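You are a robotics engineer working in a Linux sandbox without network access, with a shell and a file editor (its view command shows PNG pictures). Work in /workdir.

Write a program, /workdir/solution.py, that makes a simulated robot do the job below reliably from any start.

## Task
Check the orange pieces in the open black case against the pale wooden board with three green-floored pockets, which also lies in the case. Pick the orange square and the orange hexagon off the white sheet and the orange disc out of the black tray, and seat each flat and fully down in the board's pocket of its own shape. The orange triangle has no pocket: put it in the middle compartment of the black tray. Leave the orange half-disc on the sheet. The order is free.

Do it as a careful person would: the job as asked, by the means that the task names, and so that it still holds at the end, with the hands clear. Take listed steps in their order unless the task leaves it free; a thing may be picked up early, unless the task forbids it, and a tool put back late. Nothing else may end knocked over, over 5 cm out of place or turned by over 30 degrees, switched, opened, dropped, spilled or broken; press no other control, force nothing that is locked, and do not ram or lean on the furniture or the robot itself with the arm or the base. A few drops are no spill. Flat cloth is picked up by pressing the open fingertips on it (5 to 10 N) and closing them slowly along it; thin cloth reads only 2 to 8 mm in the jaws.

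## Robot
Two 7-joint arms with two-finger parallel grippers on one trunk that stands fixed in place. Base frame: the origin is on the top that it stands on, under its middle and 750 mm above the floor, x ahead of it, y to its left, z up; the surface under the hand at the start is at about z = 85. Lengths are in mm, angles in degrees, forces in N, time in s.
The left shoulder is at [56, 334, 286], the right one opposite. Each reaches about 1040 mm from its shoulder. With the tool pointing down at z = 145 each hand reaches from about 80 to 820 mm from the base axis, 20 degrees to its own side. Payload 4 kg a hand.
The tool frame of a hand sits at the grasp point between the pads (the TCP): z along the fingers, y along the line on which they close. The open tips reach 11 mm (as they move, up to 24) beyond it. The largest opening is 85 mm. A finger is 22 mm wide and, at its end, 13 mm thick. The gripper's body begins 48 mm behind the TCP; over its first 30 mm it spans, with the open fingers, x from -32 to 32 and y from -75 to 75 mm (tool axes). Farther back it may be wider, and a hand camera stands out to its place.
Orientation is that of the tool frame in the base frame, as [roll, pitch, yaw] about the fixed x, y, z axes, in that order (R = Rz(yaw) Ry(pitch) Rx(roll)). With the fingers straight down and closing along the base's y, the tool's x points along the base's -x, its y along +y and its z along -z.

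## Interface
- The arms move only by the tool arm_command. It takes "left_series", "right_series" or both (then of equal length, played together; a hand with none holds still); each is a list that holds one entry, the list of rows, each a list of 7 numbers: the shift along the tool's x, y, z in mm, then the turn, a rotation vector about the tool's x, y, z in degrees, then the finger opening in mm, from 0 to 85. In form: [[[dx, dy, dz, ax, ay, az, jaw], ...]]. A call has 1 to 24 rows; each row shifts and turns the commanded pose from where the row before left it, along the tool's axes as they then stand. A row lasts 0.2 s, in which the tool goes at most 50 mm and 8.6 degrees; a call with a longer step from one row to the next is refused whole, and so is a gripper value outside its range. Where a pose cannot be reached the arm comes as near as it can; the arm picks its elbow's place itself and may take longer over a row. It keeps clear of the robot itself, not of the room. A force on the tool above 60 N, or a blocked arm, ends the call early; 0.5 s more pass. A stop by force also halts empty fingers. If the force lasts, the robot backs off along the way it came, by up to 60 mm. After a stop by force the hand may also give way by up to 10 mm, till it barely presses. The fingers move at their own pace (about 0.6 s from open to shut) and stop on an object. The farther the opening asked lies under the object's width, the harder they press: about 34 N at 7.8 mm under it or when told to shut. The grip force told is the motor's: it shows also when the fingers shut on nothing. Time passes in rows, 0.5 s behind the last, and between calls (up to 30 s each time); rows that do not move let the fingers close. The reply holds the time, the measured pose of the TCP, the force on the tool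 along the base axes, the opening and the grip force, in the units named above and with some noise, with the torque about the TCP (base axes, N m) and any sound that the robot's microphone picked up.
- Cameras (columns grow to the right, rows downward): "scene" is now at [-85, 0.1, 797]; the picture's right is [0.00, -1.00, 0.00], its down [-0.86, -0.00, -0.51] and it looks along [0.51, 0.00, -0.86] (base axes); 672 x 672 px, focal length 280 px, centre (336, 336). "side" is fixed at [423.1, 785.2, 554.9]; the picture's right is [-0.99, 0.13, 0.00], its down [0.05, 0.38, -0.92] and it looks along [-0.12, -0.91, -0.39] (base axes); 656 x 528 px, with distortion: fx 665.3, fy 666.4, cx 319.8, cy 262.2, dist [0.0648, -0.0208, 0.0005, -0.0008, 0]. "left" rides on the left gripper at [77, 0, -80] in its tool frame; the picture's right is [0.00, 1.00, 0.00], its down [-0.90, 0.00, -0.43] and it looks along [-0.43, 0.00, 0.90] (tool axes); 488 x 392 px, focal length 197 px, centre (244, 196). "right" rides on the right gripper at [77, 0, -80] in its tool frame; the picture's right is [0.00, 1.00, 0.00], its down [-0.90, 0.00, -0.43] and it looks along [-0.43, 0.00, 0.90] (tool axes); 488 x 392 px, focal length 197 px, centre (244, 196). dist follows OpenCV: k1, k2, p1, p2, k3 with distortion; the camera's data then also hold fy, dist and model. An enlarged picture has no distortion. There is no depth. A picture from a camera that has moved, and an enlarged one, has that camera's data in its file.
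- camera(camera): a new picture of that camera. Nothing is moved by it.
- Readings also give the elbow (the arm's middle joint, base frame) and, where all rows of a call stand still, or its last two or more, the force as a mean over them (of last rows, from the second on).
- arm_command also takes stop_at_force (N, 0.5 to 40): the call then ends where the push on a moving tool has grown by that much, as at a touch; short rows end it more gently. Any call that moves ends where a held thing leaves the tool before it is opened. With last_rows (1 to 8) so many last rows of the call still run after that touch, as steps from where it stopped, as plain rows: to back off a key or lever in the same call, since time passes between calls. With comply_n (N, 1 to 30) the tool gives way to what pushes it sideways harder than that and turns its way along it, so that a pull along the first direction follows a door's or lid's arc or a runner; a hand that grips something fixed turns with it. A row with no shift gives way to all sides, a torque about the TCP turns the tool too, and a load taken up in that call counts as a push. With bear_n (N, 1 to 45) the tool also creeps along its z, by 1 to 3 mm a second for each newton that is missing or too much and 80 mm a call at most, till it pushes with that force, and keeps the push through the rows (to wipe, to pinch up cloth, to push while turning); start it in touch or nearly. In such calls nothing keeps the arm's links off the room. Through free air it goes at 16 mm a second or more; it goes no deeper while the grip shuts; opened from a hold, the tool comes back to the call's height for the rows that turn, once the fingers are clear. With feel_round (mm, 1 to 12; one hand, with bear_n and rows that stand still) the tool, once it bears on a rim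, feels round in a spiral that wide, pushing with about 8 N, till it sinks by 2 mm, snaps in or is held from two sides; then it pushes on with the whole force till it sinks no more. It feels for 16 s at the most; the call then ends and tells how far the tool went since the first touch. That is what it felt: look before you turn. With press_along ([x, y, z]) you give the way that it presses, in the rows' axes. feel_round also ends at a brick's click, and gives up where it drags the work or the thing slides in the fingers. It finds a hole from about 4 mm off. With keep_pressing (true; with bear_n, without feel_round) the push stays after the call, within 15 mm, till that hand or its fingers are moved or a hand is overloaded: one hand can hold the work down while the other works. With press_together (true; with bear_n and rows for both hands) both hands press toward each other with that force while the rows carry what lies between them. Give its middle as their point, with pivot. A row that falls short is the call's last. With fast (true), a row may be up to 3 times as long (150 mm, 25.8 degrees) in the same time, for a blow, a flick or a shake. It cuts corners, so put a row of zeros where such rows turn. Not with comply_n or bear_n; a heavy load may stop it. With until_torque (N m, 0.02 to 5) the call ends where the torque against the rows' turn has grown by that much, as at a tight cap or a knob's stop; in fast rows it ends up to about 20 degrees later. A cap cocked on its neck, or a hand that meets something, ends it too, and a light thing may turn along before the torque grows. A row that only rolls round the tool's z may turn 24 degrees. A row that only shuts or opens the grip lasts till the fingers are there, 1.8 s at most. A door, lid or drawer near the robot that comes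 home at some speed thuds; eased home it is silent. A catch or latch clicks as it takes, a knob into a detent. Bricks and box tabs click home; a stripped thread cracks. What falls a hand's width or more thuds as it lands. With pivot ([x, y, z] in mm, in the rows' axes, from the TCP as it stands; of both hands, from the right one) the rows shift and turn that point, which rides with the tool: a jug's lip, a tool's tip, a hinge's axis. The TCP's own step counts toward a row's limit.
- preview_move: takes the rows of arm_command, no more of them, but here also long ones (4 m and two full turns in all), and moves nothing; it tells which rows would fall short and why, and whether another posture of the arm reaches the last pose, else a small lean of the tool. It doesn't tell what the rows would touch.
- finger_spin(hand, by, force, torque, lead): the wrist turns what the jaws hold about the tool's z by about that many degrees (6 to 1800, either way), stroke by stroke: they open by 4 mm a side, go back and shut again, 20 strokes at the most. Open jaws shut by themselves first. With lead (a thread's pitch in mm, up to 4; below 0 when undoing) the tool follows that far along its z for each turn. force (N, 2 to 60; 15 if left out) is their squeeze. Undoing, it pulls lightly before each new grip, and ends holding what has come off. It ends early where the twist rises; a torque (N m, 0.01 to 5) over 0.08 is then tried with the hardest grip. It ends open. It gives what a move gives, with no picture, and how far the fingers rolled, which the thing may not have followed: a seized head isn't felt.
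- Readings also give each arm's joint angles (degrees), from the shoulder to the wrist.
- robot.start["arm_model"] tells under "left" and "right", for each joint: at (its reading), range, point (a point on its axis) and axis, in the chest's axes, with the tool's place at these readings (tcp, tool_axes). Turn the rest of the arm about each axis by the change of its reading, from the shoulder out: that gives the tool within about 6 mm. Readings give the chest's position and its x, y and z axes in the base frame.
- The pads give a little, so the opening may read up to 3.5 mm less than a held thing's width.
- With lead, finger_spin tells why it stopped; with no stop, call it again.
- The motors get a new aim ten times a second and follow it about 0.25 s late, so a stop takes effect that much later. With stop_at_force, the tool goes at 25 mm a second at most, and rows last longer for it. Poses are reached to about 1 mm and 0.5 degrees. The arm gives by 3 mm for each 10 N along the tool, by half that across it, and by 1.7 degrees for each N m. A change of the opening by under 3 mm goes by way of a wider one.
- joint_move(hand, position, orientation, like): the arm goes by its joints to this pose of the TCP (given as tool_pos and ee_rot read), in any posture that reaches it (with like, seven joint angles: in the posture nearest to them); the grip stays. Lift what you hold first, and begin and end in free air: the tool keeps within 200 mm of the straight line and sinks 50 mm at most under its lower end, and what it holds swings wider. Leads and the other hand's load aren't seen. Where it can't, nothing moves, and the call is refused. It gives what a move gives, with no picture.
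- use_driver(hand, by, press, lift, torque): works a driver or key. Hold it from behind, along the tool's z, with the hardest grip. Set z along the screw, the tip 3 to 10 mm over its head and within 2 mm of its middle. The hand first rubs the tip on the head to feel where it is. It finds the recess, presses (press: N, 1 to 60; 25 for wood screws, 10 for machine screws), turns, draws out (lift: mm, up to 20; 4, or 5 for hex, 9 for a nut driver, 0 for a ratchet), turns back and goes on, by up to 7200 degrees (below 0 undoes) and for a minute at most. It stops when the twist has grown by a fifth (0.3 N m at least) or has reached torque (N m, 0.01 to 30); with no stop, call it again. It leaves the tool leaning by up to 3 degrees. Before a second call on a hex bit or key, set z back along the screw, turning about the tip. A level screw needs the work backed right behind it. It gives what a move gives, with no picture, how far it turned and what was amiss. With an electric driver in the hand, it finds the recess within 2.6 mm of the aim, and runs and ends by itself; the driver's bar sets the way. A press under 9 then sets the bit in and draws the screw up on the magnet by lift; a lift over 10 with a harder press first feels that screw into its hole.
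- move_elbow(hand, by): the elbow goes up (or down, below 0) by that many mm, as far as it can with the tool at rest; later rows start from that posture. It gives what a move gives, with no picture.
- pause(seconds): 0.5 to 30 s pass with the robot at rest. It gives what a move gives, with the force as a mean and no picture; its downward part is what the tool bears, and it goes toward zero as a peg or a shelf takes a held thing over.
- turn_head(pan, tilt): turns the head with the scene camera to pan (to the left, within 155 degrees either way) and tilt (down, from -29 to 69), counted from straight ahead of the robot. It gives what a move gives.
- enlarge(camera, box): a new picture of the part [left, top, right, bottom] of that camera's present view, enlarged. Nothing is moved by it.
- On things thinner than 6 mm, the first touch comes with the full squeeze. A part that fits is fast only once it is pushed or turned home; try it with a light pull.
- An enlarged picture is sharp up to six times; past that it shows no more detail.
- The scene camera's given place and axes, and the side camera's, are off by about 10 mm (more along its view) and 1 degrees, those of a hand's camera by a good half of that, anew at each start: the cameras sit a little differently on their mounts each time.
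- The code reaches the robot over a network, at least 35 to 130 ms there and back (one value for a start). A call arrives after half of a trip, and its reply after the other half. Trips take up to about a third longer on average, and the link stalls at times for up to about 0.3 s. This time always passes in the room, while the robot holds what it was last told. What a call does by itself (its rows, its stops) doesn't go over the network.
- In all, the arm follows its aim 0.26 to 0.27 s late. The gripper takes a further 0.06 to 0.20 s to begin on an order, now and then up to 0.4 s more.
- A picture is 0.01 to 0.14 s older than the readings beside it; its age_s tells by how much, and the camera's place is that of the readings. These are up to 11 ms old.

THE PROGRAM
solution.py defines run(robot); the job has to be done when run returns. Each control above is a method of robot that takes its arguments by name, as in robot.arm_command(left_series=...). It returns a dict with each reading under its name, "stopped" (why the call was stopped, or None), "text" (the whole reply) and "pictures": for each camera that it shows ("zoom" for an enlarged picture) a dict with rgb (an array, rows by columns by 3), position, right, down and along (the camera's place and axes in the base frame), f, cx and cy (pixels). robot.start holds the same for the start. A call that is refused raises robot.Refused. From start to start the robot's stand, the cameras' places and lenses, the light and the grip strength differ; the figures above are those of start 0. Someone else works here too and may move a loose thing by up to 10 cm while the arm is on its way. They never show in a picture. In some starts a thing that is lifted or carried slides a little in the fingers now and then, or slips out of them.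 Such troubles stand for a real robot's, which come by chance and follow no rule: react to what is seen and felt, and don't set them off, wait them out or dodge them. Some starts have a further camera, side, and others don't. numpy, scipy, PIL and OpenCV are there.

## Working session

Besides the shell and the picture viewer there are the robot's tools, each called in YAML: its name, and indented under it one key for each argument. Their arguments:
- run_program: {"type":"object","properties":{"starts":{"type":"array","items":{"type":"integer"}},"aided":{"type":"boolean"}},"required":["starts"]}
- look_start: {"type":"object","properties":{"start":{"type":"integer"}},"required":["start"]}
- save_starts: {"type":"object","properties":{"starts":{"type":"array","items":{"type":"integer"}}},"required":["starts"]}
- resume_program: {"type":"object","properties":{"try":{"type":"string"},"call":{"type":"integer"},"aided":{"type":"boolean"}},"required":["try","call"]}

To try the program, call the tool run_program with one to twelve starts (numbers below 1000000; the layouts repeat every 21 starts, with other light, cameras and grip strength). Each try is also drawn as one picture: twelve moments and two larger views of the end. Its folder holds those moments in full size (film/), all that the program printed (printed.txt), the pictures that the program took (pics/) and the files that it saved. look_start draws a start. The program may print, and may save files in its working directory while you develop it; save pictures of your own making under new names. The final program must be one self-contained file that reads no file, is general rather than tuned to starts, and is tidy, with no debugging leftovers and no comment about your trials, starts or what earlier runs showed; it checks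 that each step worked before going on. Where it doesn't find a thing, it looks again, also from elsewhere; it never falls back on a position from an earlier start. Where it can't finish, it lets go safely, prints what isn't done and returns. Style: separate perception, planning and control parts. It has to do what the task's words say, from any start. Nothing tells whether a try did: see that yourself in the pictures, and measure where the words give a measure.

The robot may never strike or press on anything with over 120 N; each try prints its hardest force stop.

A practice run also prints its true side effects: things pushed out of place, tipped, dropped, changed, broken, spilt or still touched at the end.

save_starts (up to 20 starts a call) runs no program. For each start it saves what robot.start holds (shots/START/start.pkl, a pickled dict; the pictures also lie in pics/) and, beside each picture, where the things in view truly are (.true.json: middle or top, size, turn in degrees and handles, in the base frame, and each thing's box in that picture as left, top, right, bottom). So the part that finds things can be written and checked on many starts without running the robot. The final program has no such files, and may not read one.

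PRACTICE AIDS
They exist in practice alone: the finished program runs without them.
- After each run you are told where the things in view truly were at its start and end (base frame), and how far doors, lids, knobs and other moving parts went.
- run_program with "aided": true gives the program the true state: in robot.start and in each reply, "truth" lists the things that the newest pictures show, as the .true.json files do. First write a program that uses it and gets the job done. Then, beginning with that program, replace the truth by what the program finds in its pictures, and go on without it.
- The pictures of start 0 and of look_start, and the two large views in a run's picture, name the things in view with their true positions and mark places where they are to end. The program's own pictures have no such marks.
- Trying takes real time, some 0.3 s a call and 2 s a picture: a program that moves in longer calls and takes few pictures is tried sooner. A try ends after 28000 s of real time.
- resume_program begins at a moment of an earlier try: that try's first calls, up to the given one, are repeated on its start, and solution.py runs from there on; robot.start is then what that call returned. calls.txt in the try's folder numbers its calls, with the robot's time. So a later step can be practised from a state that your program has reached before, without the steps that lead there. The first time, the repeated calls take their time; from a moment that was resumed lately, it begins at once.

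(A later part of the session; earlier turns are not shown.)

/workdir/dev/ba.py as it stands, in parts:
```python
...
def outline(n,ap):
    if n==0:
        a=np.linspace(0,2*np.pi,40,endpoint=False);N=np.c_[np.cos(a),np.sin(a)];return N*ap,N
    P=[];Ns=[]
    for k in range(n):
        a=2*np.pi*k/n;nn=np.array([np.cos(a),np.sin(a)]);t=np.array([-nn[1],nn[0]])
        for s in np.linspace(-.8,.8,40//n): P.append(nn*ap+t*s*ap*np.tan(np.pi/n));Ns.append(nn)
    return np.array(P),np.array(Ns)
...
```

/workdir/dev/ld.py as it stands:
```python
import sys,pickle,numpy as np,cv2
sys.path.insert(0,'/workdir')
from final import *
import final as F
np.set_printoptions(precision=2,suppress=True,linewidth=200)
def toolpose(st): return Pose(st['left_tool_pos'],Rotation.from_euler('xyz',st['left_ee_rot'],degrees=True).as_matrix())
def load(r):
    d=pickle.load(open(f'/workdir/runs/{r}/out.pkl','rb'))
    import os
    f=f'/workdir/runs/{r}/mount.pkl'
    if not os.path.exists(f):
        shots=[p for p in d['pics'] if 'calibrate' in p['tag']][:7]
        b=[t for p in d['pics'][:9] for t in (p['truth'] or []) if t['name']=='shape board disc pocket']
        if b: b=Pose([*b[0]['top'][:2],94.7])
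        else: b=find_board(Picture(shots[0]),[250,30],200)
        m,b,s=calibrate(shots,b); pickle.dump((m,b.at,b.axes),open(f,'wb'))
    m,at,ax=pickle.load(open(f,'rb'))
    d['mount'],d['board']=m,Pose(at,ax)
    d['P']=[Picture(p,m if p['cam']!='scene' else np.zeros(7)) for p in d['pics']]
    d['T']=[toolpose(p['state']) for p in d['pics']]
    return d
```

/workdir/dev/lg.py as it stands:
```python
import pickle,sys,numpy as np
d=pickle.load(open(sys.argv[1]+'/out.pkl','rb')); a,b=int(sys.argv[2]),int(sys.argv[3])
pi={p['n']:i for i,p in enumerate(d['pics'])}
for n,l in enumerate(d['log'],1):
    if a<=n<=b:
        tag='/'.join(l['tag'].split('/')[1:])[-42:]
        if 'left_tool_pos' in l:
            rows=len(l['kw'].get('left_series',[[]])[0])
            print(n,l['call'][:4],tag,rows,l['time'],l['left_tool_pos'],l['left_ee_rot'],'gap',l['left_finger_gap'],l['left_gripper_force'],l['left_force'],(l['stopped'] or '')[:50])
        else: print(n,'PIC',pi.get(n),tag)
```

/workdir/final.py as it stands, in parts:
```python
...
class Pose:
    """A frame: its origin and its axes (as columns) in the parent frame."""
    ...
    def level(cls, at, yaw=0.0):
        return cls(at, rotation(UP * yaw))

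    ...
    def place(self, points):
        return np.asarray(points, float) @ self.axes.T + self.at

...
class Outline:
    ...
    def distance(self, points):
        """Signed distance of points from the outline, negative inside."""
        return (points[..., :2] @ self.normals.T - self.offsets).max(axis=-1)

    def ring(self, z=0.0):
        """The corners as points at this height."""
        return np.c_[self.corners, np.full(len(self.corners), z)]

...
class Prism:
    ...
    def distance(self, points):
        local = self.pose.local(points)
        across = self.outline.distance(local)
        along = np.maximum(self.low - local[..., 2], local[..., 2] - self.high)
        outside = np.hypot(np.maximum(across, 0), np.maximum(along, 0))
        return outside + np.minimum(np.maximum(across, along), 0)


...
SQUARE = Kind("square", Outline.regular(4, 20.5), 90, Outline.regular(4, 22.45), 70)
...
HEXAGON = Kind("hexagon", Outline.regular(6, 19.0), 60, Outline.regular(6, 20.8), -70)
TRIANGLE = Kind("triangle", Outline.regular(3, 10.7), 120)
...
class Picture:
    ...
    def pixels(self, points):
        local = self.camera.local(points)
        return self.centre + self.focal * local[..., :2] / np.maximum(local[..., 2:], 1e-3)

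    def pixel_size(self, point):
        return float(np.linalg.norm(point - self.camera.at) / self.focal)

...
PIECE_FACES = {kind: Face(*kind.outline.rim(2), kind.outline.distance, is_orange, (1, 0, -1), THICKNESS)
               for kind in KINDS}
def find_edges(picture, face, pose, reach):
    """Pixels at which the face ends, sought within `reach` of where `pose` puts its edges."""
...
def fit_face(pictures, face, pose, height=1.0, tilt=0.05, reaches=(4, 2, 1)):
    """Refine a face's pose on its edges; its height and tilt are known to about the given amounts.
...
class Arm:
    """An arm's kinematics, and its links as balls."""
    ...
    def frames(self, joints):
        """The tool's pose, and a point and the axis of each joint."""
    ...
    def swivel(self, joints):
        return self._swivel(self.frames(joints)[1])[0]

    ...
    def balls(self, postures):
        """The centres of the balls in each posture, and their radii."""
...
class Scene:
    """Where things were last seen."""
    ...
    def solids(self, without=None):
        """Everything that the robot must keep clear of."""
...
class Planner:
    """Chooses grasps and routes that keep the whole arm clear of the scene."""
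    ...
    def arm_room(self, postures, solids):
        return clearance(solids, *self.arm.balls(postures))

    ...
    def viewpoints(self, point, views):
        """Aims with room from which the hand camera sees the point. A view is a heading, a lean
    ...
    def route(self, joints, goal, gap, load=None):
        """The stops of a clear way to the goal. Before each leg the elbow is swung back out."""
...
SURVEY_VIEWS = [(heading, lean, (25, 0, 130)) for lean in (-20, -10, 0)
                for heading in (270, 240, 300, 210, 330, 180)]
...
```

```bash
cd /workdir; python3 dev/lg.py runs/008_start0 436 460 | cut -c1-200;  python3 dev/lg.py runs/008_start2 335 360 | cut -c1-200; cd dev; cat > t8.py <<'E'
from ld import *
for r in ('008_start0','008_start2'):
    d=load(r)
    for l in d['log'][-22:]:
        if 'left_joint angles' in l: print(l['left_joint angles'],l['left_elbow'])
    for i,p in enumerate(d['pics']):
        s=[(t['name'][:4],t['centre'],t['tilt']) for t in p['truth'] or [] if t['name'].endswith('piece') and (t['tilt']>0)]
        if s: print(i,p['tag'][-20:],s)
E
python3 t8.py
```

```text
436 arm_ put/settle/follow 4 791.7 [613.1, 1.2, 116.7] [179.8, 1.3, -89.3] gap 32.2 27.1 [-0.1, 0.5, 0.1] 
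437 arm_ put/touch_down/shift 9 793.4 [612.8, 1.8, 113.6] [179.9, 1.2, -89.3] gap 32.2 26.0 [0.7, 0.1, -0.7] stopped in row 5 (left hand): the force on the too
438 PIC 103 put/look_at_load/look_at
439 arm_ put/let_go/grip 1 794.7 [612.6, 1.7, 113.5] [179.9, 1.2, -89.3] gap 40.9 0.0 [-0.9, 0.3, -0.1] 
440 arm_ put/let_go/rise/follow 8 797.0 [612.8, 1.6, 151.5] [179.9, 1.2, -89.3] gap 40.9 0.1 [-0.3, -1.5, -0.4] 
441 PIC 104 put/look_at
442 arm_ survey/grip 1 798.3 [612.7, 1.6, 151.0] [179.9, 1.2, -89.3] gap 85.3 0.1 [0.1, 0.3, 0.1] 
443 arm_ survey/grip 1 800.2 [612.7, 1.6, 151.1] [179.9, 1.2, -89.3] gap 85.3 0.1 [-0.5, 0.8, -0.3] 
444 arm_ survey/grip 1 802.2 [612.7, 1.6, 151.1] [179.9, 1.2, -89.3] gap 85.3 0.2 [-1.0, -0.2, 0.0] 
445 arm_ survey/grip 1 804.0 [612.7, 1.6, 151.1] [179.9, 1.2, -89.3] gap 85.3 0.1 [0.6, 0.5, 0.0] 
446 arm_ survey/grip 1 805.7 [612.7, 1.6, 151.1] [179.9, 1.2, -89.3] gap 85.3 0.1 [-0.2, 0.1, 0.1] 
447 arm_ survey/grip 1 807.3 [612.7, 1.6, 151.1] [179.9, 1.2, -89.3] gap 85.3 0.1 [-0.2, -0.3, -0.9] 
448 arm_ survey/grip 1 809.0 [612.7, 1.6, 151.1] [179.9, 1.2, -89.3] gap 85.3 0.1 [0.2, 0.4, -0.9] 
449 arm_ survey/grip 1 810.6 [612.7, 1.6, 151.1] [179.9, 1.2, -89.3] gap 85.3 0.0 [0.2, 0.5, -0.2] 
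450 arm_ survey/grip 1 812.3 [612.7, 1.6, 151.1] [179.9, 1.2, -89.3] gap 85.3 0.2 [-0.1, 0.2, 0.7] 
451 arm_ survey/grip 1 814.1 [612.7, 1.6, 151.1] [179.9, 1.2, -89.3] gap 85.3 0.0 [-0.2, 0.7, -0.7] 
452 arm_ survey/grip 1 816.0 [612.7, 1.6, 151.1] [179.9, 1.2, -89.3] gap 85.3 0.1 [0.0, -0.6, -0.4] 
453 arm_ survey/grip 1 817.6 [612.7, 1.6, 151.1] [179.9, 1.2, -89.3] gap 85.3 0.1 [0.1, 0.2, 0.1] 
454 arm_ survey/grip 1 819.3 [612.7, 1.6, 151.1] [179.9, 1.2, -89.3] gap 85.3 0.1 [0.6, -0.5, -0.8] 
455 arm_ survey/grip 1 821.0 [612.7, 1.6, 151.1] [179.9, 1.2, -89.3] gap 85.3 0.0 [0.2, 0.3, -0.6] 
456 arm_ survey/grip 1 822.6 [612.7, 1.6, 151.1] [179.9, 1.2, -89.3] gap 85.3 0.0 [-0.3, 0.4, 0.2] 
335 arm_ pick/travel/follow 12 593.4 [464.0, 64.8, 129.6] [179.9, -9.9, -58.5] gap 85.2 0.0 [0.9, -0.5, -0.3] 
336 arm_ pick/grip 1 594.6 [464.1, 64.8, 129.6] [180.0, -10.0, -58.5] gap 42.5 0.0 [-0.1, 0.6, 0.1] 
337 PIC 89 pick/look_at
338 arm_ pick/settle/follow 6 596.5 [462.2, 63.5, 116.3] [-180.0, -9.9, -58.0] gap 42.5 0.0 [-0.9, 0.8, 0.8] 
339 arm_ pick/touch_down/shift 6 598.3 [461.6, 63.4, 111.5] [-180.0, -9.9, -58.0] gap 43.0 0.3 [-1.4, 0.0, 0.2] stopped in row 6 (left hand): the force on the too
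340 arm_ pick/shift 1 599.0 [461.7, 63.4, 113.8] [-180.0, -10.0, -58.0] gap 42.2 0.0 [-0.5, 0.6, -0.3] 
341 arm_ pick/grip 1 600.5 [461.7, 63.3, 114.2] [179.9, -10.0, -58.0] gap 32.0 42.0 [-0.1, 0.0, 2.5] 
342 arm_ pick/rise/follow 5 602.1 [461.4, 63.1, 126.0] [-180.0, -10.0, -57.9] gap 32.0 42.2 [-0.3, 0.0, -0.6] 
343 PIC 90 pick/look_at_load/look_at
344 arm_ put/bring_over/travel/follow 7 606.0 [483.7, 129.4, 159.5] [-180.0, -10.0, -57.9] gap 32.0 42.1 [-1.0, 0.1, -0.9] 
345 arm_ put/bring_over/travel/follow 17 609.1 [563.4, 4.3, 153.0] [179.4, 2.8, -87.6] gap 24.5 0.1 [-0.5, -0.8, 0.6] stopped in row 13 (left hand): the held thing left
346 arm_ survey/grip 1 610.3 [563.7, 5.7, 153.3] [179.4, 2.9, -87.6] gap 85.3 0.0 [0.0, -0.4, -1.4] 
347 arm_ survey/grip 1 611.9 [563.7, 5.7, 153.3] [179.3, 2.9, -87.6] gap 85.3 0.1 [-0.1, 0.5, -0.3] 
348 arm_ survey/grip 1 613.5 [563.7, 5.7, 153.3] [179.4, 2.9, -87.6] gap 85.3 0.1 [0.0, 0.2, -0.4] 
349 arm_ survey/grip 1 615.2 [563.7, 5.7, 153.3] [179.4, 2.9, -87.6] gap 85.3 0.0 [0.3, -0.4, -0.9] 
350 arm_ survey/grip 1 616.7 [563.7, 5.7, 153.3] [179.4, 2.9, -87.6] gap 85.3 0.0 [1.0, 0.2, -0.5] 
351 arm_ survey/grip 1 618.3 [563.7, 5.7, 153.3] [179.4, 2.9, -87.6] gap 85.3 0.1 [0.3, 0.0, 0.8] 
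352 arm_ survey/grip 1 619.9 [563.7, 5.7, 153.3] [179.4, 2.9, -87.6] gap 85.3 0.0 [0.2, 0.6, -0.4] 
353 arm_ survey/grip 1 621.5 [563.7, 5.7, 153.3] [179.4, 2.9, -87.6] gap 85.3 0.0 [-0.6, 1.2, -0.7] 
354 arm_ survey/grip 1 623.0 [563.7, 5.7, 153.3] [179.3, 2.9, -87.6] gap 85.3 0.0 [-0.4, 0.3, -0.1] 
355 arm_ survey/grip 1 624.7 [563.7, 5.7, 153.3] [179.4, 2.9, -87.6] gap 85.3 0.1 [0.0, -0.5, 0.5] 
356 arm_ survey/grip 1 626.2 [563.7, 5.7, 153.3] [179.4, 2.9, -87.6] gap 85.3 0.0 [0.3, -0.1, -0.9] 
357 arm_ survey/grip 1 627.8 [563.7, 5.7, 153.3] [179.4, 2.9, -87.6] gap 85.3 0.2 [0.1, 0.0, -0.1] 
358 arm_ survey/grip 1 629.4 [563.7, 5.7, 153.3] [179.4, 2.9, -87.6] gap 85.3 0.0 [-0.8, -0.1, 0.6] 
359 arm_ survey/grip 1 631.0 [563.7, 5.7, 153.3] [179.4, 2.9, -87.6] gap 85.3 0.0 [-0.5, 0.3, 0.5] 
360 arm_ survey/grip 1 632.6 [563.7, 5.7, 153.3] [179.4, 2.9, -87.6] gap 85.3 0.0 [0.0, 0.5, 0.3] 
[10.6, 74.1, -79.4, 50.3, 71.6, 93.5, 29.6] [458.2, 266.5, 406.4]
[10.4, 74.2, -79.2, 50.8, 71.5, 93.0, 29.4] [457.6, 269.8, 405.7]
[10.4, 74.2, -79.2, 50.8, 71.5, 93.0, 29.4] [457.6, 269.8, 405.7]
[11.5, 71.2, -79.2, 47.5, 69.5, 96.1, 31.3] [450.0, 263.0, 428.8]
[11.5, 71.2, -79.2, 47.5, 69.5, 96.1, 31.3] [450.5, 263.6, 428.7]
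[11.5, 71.2, -79.2, 47.5, 69.5, 96.1, 31.3] [450.5, 263.6, 428.7]
[11.5, 71.2, -79.2, 47.5, 69.5, 96.1, 31.3] [450.5, 263.6, 428.7]
[11.5, 71.2, -79.2, 47.5, 69.5, 96.1, 31.3] [450.5, 263.6, 428.7]
[11.5, 71.2, -79.2, 47.5, 69.5, 96.1, 31.3] [450.5, 263.6, 428.7]
[11.5, 71.2, -79.2, 47.5, 69.5, 96.1, 31.3] [450.5, 263.6, 428.7]
[11.5, 71.2, -79.2, 47.5, 69.5, 96.1, 31.3] [450.5, 263.6, 428.7]
[11.5, 71.2, -79.2, 47.5, 69.5, 96.1, 31.3] [450.5, 263.6, 428.7]
[11.5, 71.2, -79.2, 47.5, 69.5, 96.1, 31.3] [450.5, 263.6, 428.7]
[11.5, 71.2, -79.2, 47.5, 69.5, 96.1, 31.3] [450.5, 263.6, 428.7]
[11.5, 71.2, -79.2, 47.5, 69.5, 96.1, 31.3] [450.5, 263.6, 428.7]
[11.5, 71.2, -79.2, 47.5, 69.5, 96.1, 31.3] [450.5, 263.6, 428.7]
[11.5, 71.2, -79.2, 47.5, 69.5, 96.1, 31.3] [450.5, 263.6, 428.7]
[11.5, 71.2, -79.2, 47.5, 69.5, 96.1, 31.3] [450.5, 263.6, 428.7]
[11.5, 71.2, -79.2, 47.5, 69.5, 96.1, 31.3] [450.5, 263.6, 428.7]
14 look_at_load/look_at [('squa', [432.0, 24.0, 101.0], 3)]
15 look_at_load/look_at [('squa', [280.0, 91.0, 104.0], 1)]
16 sort_pieces/put [('squa', [280.0, 91.0, 104.0], 1)]
17 look_at_load/look_at [('squa', [279.0, 90.0, 95.0], 1)]
21 s/survey/pictures_of [('hexa', [330.0, -52.0, 95.0], 12)]
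22 s/survey/pictures_of [('hexa', [330.0, -52.0, 95.0], 12)]
23 s/survey/pictures_of [('hexa', [330.0, -52.0, 95.0], 12)]
24 s/survey/pictures_of [('hexa', [330.0, -52.0, 95.0], 12)]
25 /inspect/pictures_of [('hexa', [330.0, -52.0, 95.0], 12)]
26 /inspect/pictures_of [('hexa', [330.0, -52.0, 95.0], 12)]
27 /inspect/pictures_of [('hexa', [330.0, -52.0, 95.0], 12)]
28 /inspect/pictures_of [('hexa', [330.0, -52.0, 95.0], 12)]
29 /inspect/pictures_of [('hexa', [330.0, -52.0, 95.0], 12)]
30 _pieces/pick/look_at [('hexa', [330.0, -52.0, 95.0], 12)]
31 s/survey/pictures_of [('hexa', [330.0, -52.0, 95.0], 12)]
32 s/survey/pictures_of [('hexa', [330.0, -52.0, 95.0], 12)]
33 s/survey/pictures_of [('hexa', [330.0, -52.0, 95.0], 12)]
34 s/survey/pictures_of [('hexa', [330.0, -52.0, 95.0], 12)]
35 /inspect/pictures_of [('hexa', [330.0, -52.0, 95.0], 12)]
36 /inspect/pictures_of [('hexa', [330.0, -52.0, 95.0], 12)]
37 /inspect/pictures_of [('hexa', [330.0, -52.0, 95.0], 12)]
38 _pieces/pick/look_at [('hexa', [330.0, -52.0, 95.0], 12)]
39 look_at_load/look_at [('disc', [619.0, 69.0, 127.0], 1), ('hexa', [330.0, -52.0, 95.0], 12)]
40 s/survey/pictures_of [('disc', [283.0, 22.0, 96.0], 7), ('hexa', [330.0, -52.0, 95.0], 12)]
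41 s/survey/pictures_of [('disc', [283.0, 22.0, 96.0], 7), ('hexa', [330.0, -52.0, 95.0], 12)]
42 s/survey/pictures_of [('disc', [283.0, 22.0, 96.0], 7), ('hexa', [330.0, -52.0, 95.0], 12)]
43 s/survey/pictures_of [('disc', [283.0, 22.0, 96.0], 7), ('hexa', [330.0, -52.0, 95.0], 12)]
44 /inspect/pictures_of [('disc', [283.0, 22.0, 96.0], 7), ('hexa', [330.0, -52.0, 95.0], 12)]
45 /inspect/pictures_of [('disc', [283.0, 22.0, 96.0], 7), ('hexa', [330.0, -52.0, 95.0], 12)]
46 /inspect/pictures_of [('disc', [283.0, 22.0, 96.0], 7), ('hexa', [330.0, -52.0, 95.0], 12)]
47 _pieces/pick/look_at [('disc', [283.0, 22.0, 96.0], 7), ('hexa', [330.0, -52.0, 95.0], 12)]
48 s/survey/pictures_of [('disc', [281.0, 19.0, 96.0], 6), ('hexa', [331.0, -54.0, 94.0], 11)]
49 s/survey/pictures_of [('disc', [281.0, 19.0, 96.0], 6), ('hexa', [331.0, -54.0, 94.0], 11)]
50 s/survey/pictures_of [('disc', [281.0, 19.0, 96.0], 6), ('hexa', [331.0, -54.0, 94.0], 11)]
51 s/survey/pictures_of [('disc', [281.0, 19.0, 96.0], 6), ('hexa', [331.0, -54.0, 94.0], 11)]
52 _pieces/pick/look_at [('disc', [281.0, 19.0, 96.0], 6), ('hexa', [331.0, -54.0, 94.0], 11)]
53 look_at_load/look_at [('disc', [282.0, 18.0, 110.0], 6), ('hexa', [332.0, -54.0, 94.0], 11)]
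54 look_at_load/look_at [('disc', [278.0, 17.0, 107.0], 2), ('hexa', [332.0, -54.0, 94.0], 11)]
55 sort_pieces/put [('disc', [278.0, 17.0, 107.0], 2), ('hexa', [332.0, -54.0, 94.0], 11)]
56 look_at_load/look_at [('disc', [279.0, 17.0, 97.0], 2), ('hexa', [332.0, -54.0, 94.0], 11)]
57 t_pieces/put/look_at [('hexa', [332.0, -54.0, 94.0], 11)]
58 _pieces/pick/look_at [('hexa', [332.0, -54.0, 94.0], 11)]
59 s/survey/pictures_of [('hexa', [332.0, -54.0, 94.0], 11)]
60 s/survey/pictures_of [('hexa', [332.0, -54.0, 94.0], 11)]
61 s/survey/pictures_of [('hexa', [332.0, -54.0, 94.0], 11)]
62 s/survey/pictures_of [('hexa', [332.0, -54.0, 94.0], 11)]
63 _pieces/pick/look_at [('hexa', [332.0, -54.0, 94.0], 11)]
64 look_at_load/look_at [('hexa', [332.0, -54.0, 94.0], 11)]
65 s/survey/pictures_of [('hexa', [332.0, -54.0, 94.0], 11)]
66 s/survey/pictures_of [('hexa', [332.0, -54.0, 94.0], 11)]
67 s/survey/pictures_of [('hexa', [332.0, -54.0, 94.0], 11)]
68 s/survey/pictures_of [('hexa', [332.0, -54.0, 94.0], 11)]
69 /inspect/pictures_of [('hexa', [332.0, -54.0, 94.0], 11)]
70 /inspect/pictures_of [('hexa', [332.0, -54.0, 94.0], 11)]
71 /inspect/pictures_of [('hexa', [332.0, -54.0, 94.0], 11)]
72 _pieces/pick/look_at [('hexa', [332.0, -54.0, 94.0], 11)]
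73 look_at_load/look_at [('hexa', [331.0, -54.0, 107.0], 12)]
74 s/survey/pictures_of [('hexa', [445.0, 170.0, 91.0], 10)]
75 s/survey/pictures_of [('hexa', [445.0, 170.0, 91.0], 10)]
76 s/survey/pictures_of [('hexa', [445.0, 170.0, 91.0], 10)]
77 s/survey/pictures_of [('hexa', [445.0, 170.0, 91.0], 10)]
78 /inspect/pictures_of [('hexa', [445.0, 170.0, 91.0], 10)]
79 /inspect/pictures_of [('hexa', [445.0, 170.0, 91.0], 10)]
80 /inspect/pictures_of [('hexa', [445.0, 170.0, 91.0], 10)]
81 _missing/pictures_of [('hexa', [445.0, 170.0, 91.0], 10)]
82 _missing/pictures_of [('hexa', [445.0, 170.0, 91.0], 10)]
83 _missing/pictures_of [('hexa', [445.0, 170.0, 91.0], 10)]
84 _missing/pictures_of [('hexa', [445.0, 170.0, 91.0], 10)]
85 _missing/pictures_of [('hexa', [445.0, 170.0, 91.0], 10)]
86 _pieces/pick/look_at [('hexa', [445.0, 170.0, 91.0], 10)]
87 look_at_load/look_at [('hexa', [445.0, 170.0, 102.0], 10)]
88 look_at_load/look_at [('hexa', [277.0, -54.0, 107.0], 2)]
89 sort_pieces/put [('hexa', [277.0, -55.0, 107.0], 2)]
90 look_at_load/look_at [('hexa', [277.0, -53.0, 99.0], 3)]
102 look_at_load/look_at [('tria', [623.0, -3.0, 97.0], 1)]
103 look_at_load/look_at [('tria', [620.0, -3.0, 92.0], 1)]
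[-11.5, 73.9, -94.4, 103.8, 79.0, 82.2, -35.4] [453.1, 419.8, 409.3]
[-11.6, 73.7, -94.6, 103.7, 78.8, 82.3, -35.3] [449.2, 422.3, 410.9]
[-11.6, 73.7, -94.6, 103.7, 78.7, 82.3, -35.2] [449.2, 422.3, 410.9]
[-11.6, 72.4, -95.3, 103.0, 77.3, 82.8, -34.8] [448.5, 418.4, 419.4]
[-21.2, 71.1, -100.3, 102.4, 73.6, 86.6, -25.9] [423.9, 487.4, 428.2]
[8.8, 74.0, -90.9, 59.4, 76.9, 101.7, 18.3] [461.3, 279.3, 408.1]
[8.7, 73.9, -90.8, 59.3, 76.8, 101.7, 18.4] [461.3, 279.3, 408.1]
[8.7, 73.9, -90.8, 59.3, 76.8, 101.7, 18.4] [461.3, 279.3, 408.1]
[8.7, 73.9, -90.8, 59.3, 76.8, 101.7, 18.4] [461.3, 279.3, 408.1]
[8.7, 73.9, -90.8, 59.3, 76.8, 101.7, 18.4] [461.3, 279.3, 408.1]
[8.7, 73.9, -90.8, 59.3, 76.8, 101.7, 18.4] [461.3, 279.3, 408.1]
[8.7, 73.9, -90.8, 59.3, 76.8, 101.7, 18.4] [461.3, 279.3, 408.1]
[8.7, 73.9, -90.8, 59.3, 76.8, 101.7, 18.4] [461.3, 279.3, 408.1]
[8.7, 73.9, -90.8, 59.3, 76.8, 101.7, 18.4] [461.3, 279.3, 408.1]
[8.7, 73.9, -90.8, 59.3, 76.8, 101.7, 18.4] [461.3, 279.3, 408.1]
[8.7, 73.9, -90.8, 59.3, 76.8, 101.7, 18.4] [461.3, 279.3, 408.1]
[8.7, 73.9, -90.8, 59.3, 76.8, 101.7, 18.4] [461.3, 279.3, 408.1]
[8.7, 73.9, -90.8, 59.3, 76.8, 101.7, 18.4] [461.3, 279.3, 408.1]
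[8.7, 73.9, -90.8, 59.3, 76.8, 101.7, 18.4] [461.3, 279.3, 408.1]
[8.7, 73.9, -90.8, 59.3, 76.8, 101.7, 18.4] [461.3, 279.3, 408.1]
[8.7, 73.9, -90.8, 59.3, 76.8, 101.7, 18.4] [461.3, 279.3, 408.1]
17 look_at_load/look_at [('squa', [228.0, 91.0, 95.0], 3)]
20 look_at_load/look_at [('hexa', [349.0, -61.0, 102.0], 1)]
21 look_at_load/look_at [('hexa', [231.0, -50.0, 117.0], 8)]
65 look_at_load/look_at [('hexa', [228.0, -46.0, 108.0], 2)]
66 sort_pieces/put [('hexa', [229.0, -46.0, 108.0], 2)]
67 look_at_load/look_at [('hexa', [230.0, -46.0, 96.0], 1)]
```

```bash
cd /workdir/dev; cat > t9.py <<'E'
from ld import *
d=load('008_start0')
ims=[]
def show(i,kind,pose,h,t):
    P=d['P'][i]; face=PIECE_FACES[kind]
    fit,s=fit_face([P],face,pose,h,t,(4,3,2,1))
    print(i,fit.at,round(fit.yaw,1),round(fit.tilt,1),s)
    e=find_edges(P,face,fit,1)
    c=P.pixels(fit.at); r=int(30/P.pixel_size(fit.at)); k=480/(2*r)
    M=np.float32([[k,0,240-k*c[0]],[0,k,240-k*c[1]]])
    im=cv2.warpAffine(d['pics'][i]['rgb'],M,(480,480),flags=cv2.INTER_CUBIC)
    f=lambda p:(p*k+M[:,2])
    for z,col in ((0,(0,255,0)),(-5,(0,120,255))):
        cv2.polylines(im,[np.int32(f(P.pixels(fit.place(kind.outline.ring(z))))*16)],True,col,1,cv2.LINE_AA,4)
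    for p in f(e): cv2.circle(im,tuple(np.int32(p*16)),24,(255,0,255),-1,cv2.LINE_AA,4)
    ims.append(im)
for i in (40,41,42,47): show(i,SQUARE,Pose.level((279.8,89.2,96),0),.1,.1)
for i in (23,24): show(i,TRIANGLE,Pose.level((511,59,93),90),.1,.1)
for i in (92,93): show(i,HEXAGON,Pose.level((278.3,-54.5,96),0),.1,.1)
show(91,HEXAGON,Pose.level((278.3,-54.5,96),0),.1,.1)
cv2.imwrite('../m1.png',np.vstack([np.hstack(ims[i:i+3]) for i in (0,3,6)])[...,::-1])
E
python3 t9.py
```

```text
40 [279.67  89.36  96.  ] -0.1 0.0 1.0
41 [279.85  88.88  96.  ] 0.1 0.0 1.0
42 [280.59  89.49  96.  ] -0.2 0.0 0.6388888888888888
47 [279.62  89.16  96.04] -0.1 0.0 1.0
23 [510.62  59.26  93.  ] 90.2 0.0 0.875
24 [510.61  58.73  93.  ] 90.1 0.0 0.9791666666666666
92 [278.37 -53.97  96.  ] 0.4 0.0 1.0
93 [278.23 -54.41  96.  ] 0.5 0.0 1.0
91 [277.88 -54.21  95.99] 0.6 0.0 1.0
```

View /workdir/m1.png

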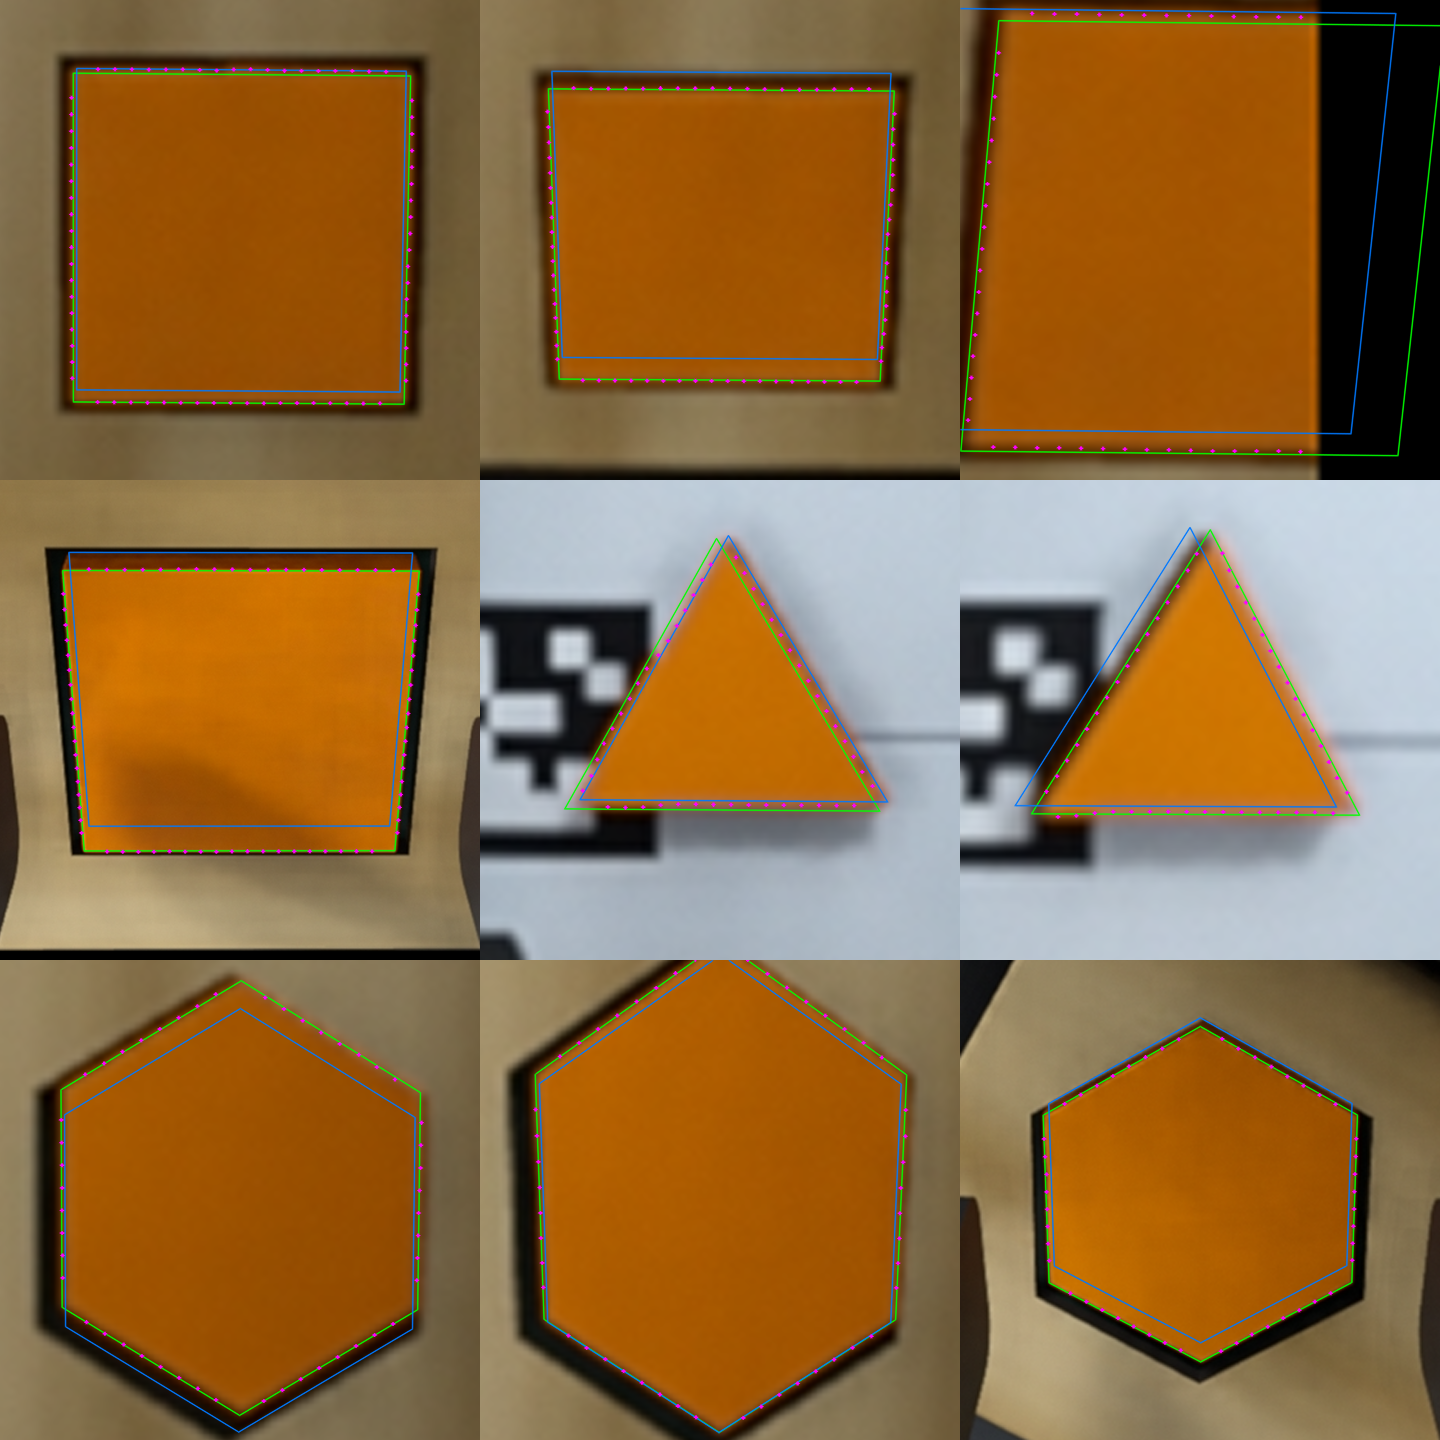

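```bash
cd /workdir/dev; cat > t10.py <<'E'
from ld import *
d=load('008_start0')
arm=Arm(d['start'],'left')
sc=Scene(Pose.level((450,-1,88),.15),Pose.level((279.5,16.4,94.6)),Pose.level((618.4,.2,117)))
pl=Planner(arm,sc)
q=np.array(d['log'][-1]['left_joint angles'])
print(arm.frames(q)[0].at,arm.swivel(q),pl.arm_room([q],sc.solids()))
c,r=arm.balls([q])
for k,s in enumerate(sc.solids()):
    dd=s.distance(c[0])-r
    if dd.min()<40: print(k,dd.argmin(),dd.min())
goal=next(pl.viewpoints(sc.board.at,SURVEY_VIEWS)); print(goal)
old=pl.leg
def leg(j,g,gap,load):
    o=old(j,g,gap,load); print('  leg',arm.frames(j)[0].at,'->',g,round(o[0],1),o[1] and len(o[1])); return o
pl.leg=leg
try: pl.route(q,goal,85.3)
except Trouble as t: print(t)
E
python3 t10.py
```

```text
[612.4    1.06 151.41] 74.07277554988627 27.554129024759362
2 7 27.554129024759362
12 16 38.318144771345516
Aim(at=array([279.5 ,  84.35, 208.21]), heading=270, lean=-20)
  leg [612.4    1.06 151.41] -> Aim(at=array([445.95,  42.71, 179.81]), heading=np.float64(270.30579601201555), lean=np.float64(-9.387455168805545)) -21.9 3
  leg [445.95  42.71 179.81] -> Aim(at=array([279.5 ,  84.35, 208.21]), heading=270, lean=-20) -2.4 1
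  leg [612.4    1.06 151.41] -> Aim(at=array([422.44,  68.63, 151.41]), heading=np.float64(270.30579601201555), lean=np.float64(-9.387455168805545)) -17.5 1
  leg [422.44  68.63 151.41] -> Aim(at=array([232.47, 136.2 , 151.41]), heading=np.float64(270.0), lean=np.float64(-20.0)) -inf None
  leg [612.4    1.06 151.41] -> Aim(at=array([682.38,  -0.82, 271.41]), heading=np.float64(270.61159202403115), lean=np.float64(1.2250896623889083)) -inf None
  leg [612.4    1.06 151.41] -> Aim(at=array([682.38,  -0.82, 271.41]), heading=np.float64(270.61159202403115), lean=np.float64(1.2250896623889083)) -inf None
  leg [612.4    1.06 151.41] -> Aim(at=array([520.99,  80.  , 151.41]), heading=np.float64(270.4586940180234), lean=np.float64(-4.081182753208319)) -4.2 1
  leg [520.99  80.   151.41] -> Aim(at=array([429.58, 158.95, 151.41]), heading=np.float64(270.30579601201555), lean=np.float64(-9.387455168805545)) 26.1 1
  leg [429.58 158.95 151.41] -> Aim(at=array([279.5 ,  84.35, 208.21]), heading=270, lean=-20) 60.0 1
  leg [612.4    1.06 151.41] -> Aim(at=array([520.99,  80.  , 151.41]), heading=np.float64(270.61159202403115), lean=np.float64(1.2250896623889083)) -11.1 1
  leg [612.4    1.06 151.41] -> Aim(at=array([682.38,  -0.82, 271.41]), heading=np.float64(270.61159202403115), lean=np.float64(1.2250896623889083)) -inf None
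no clear way for the arm
```

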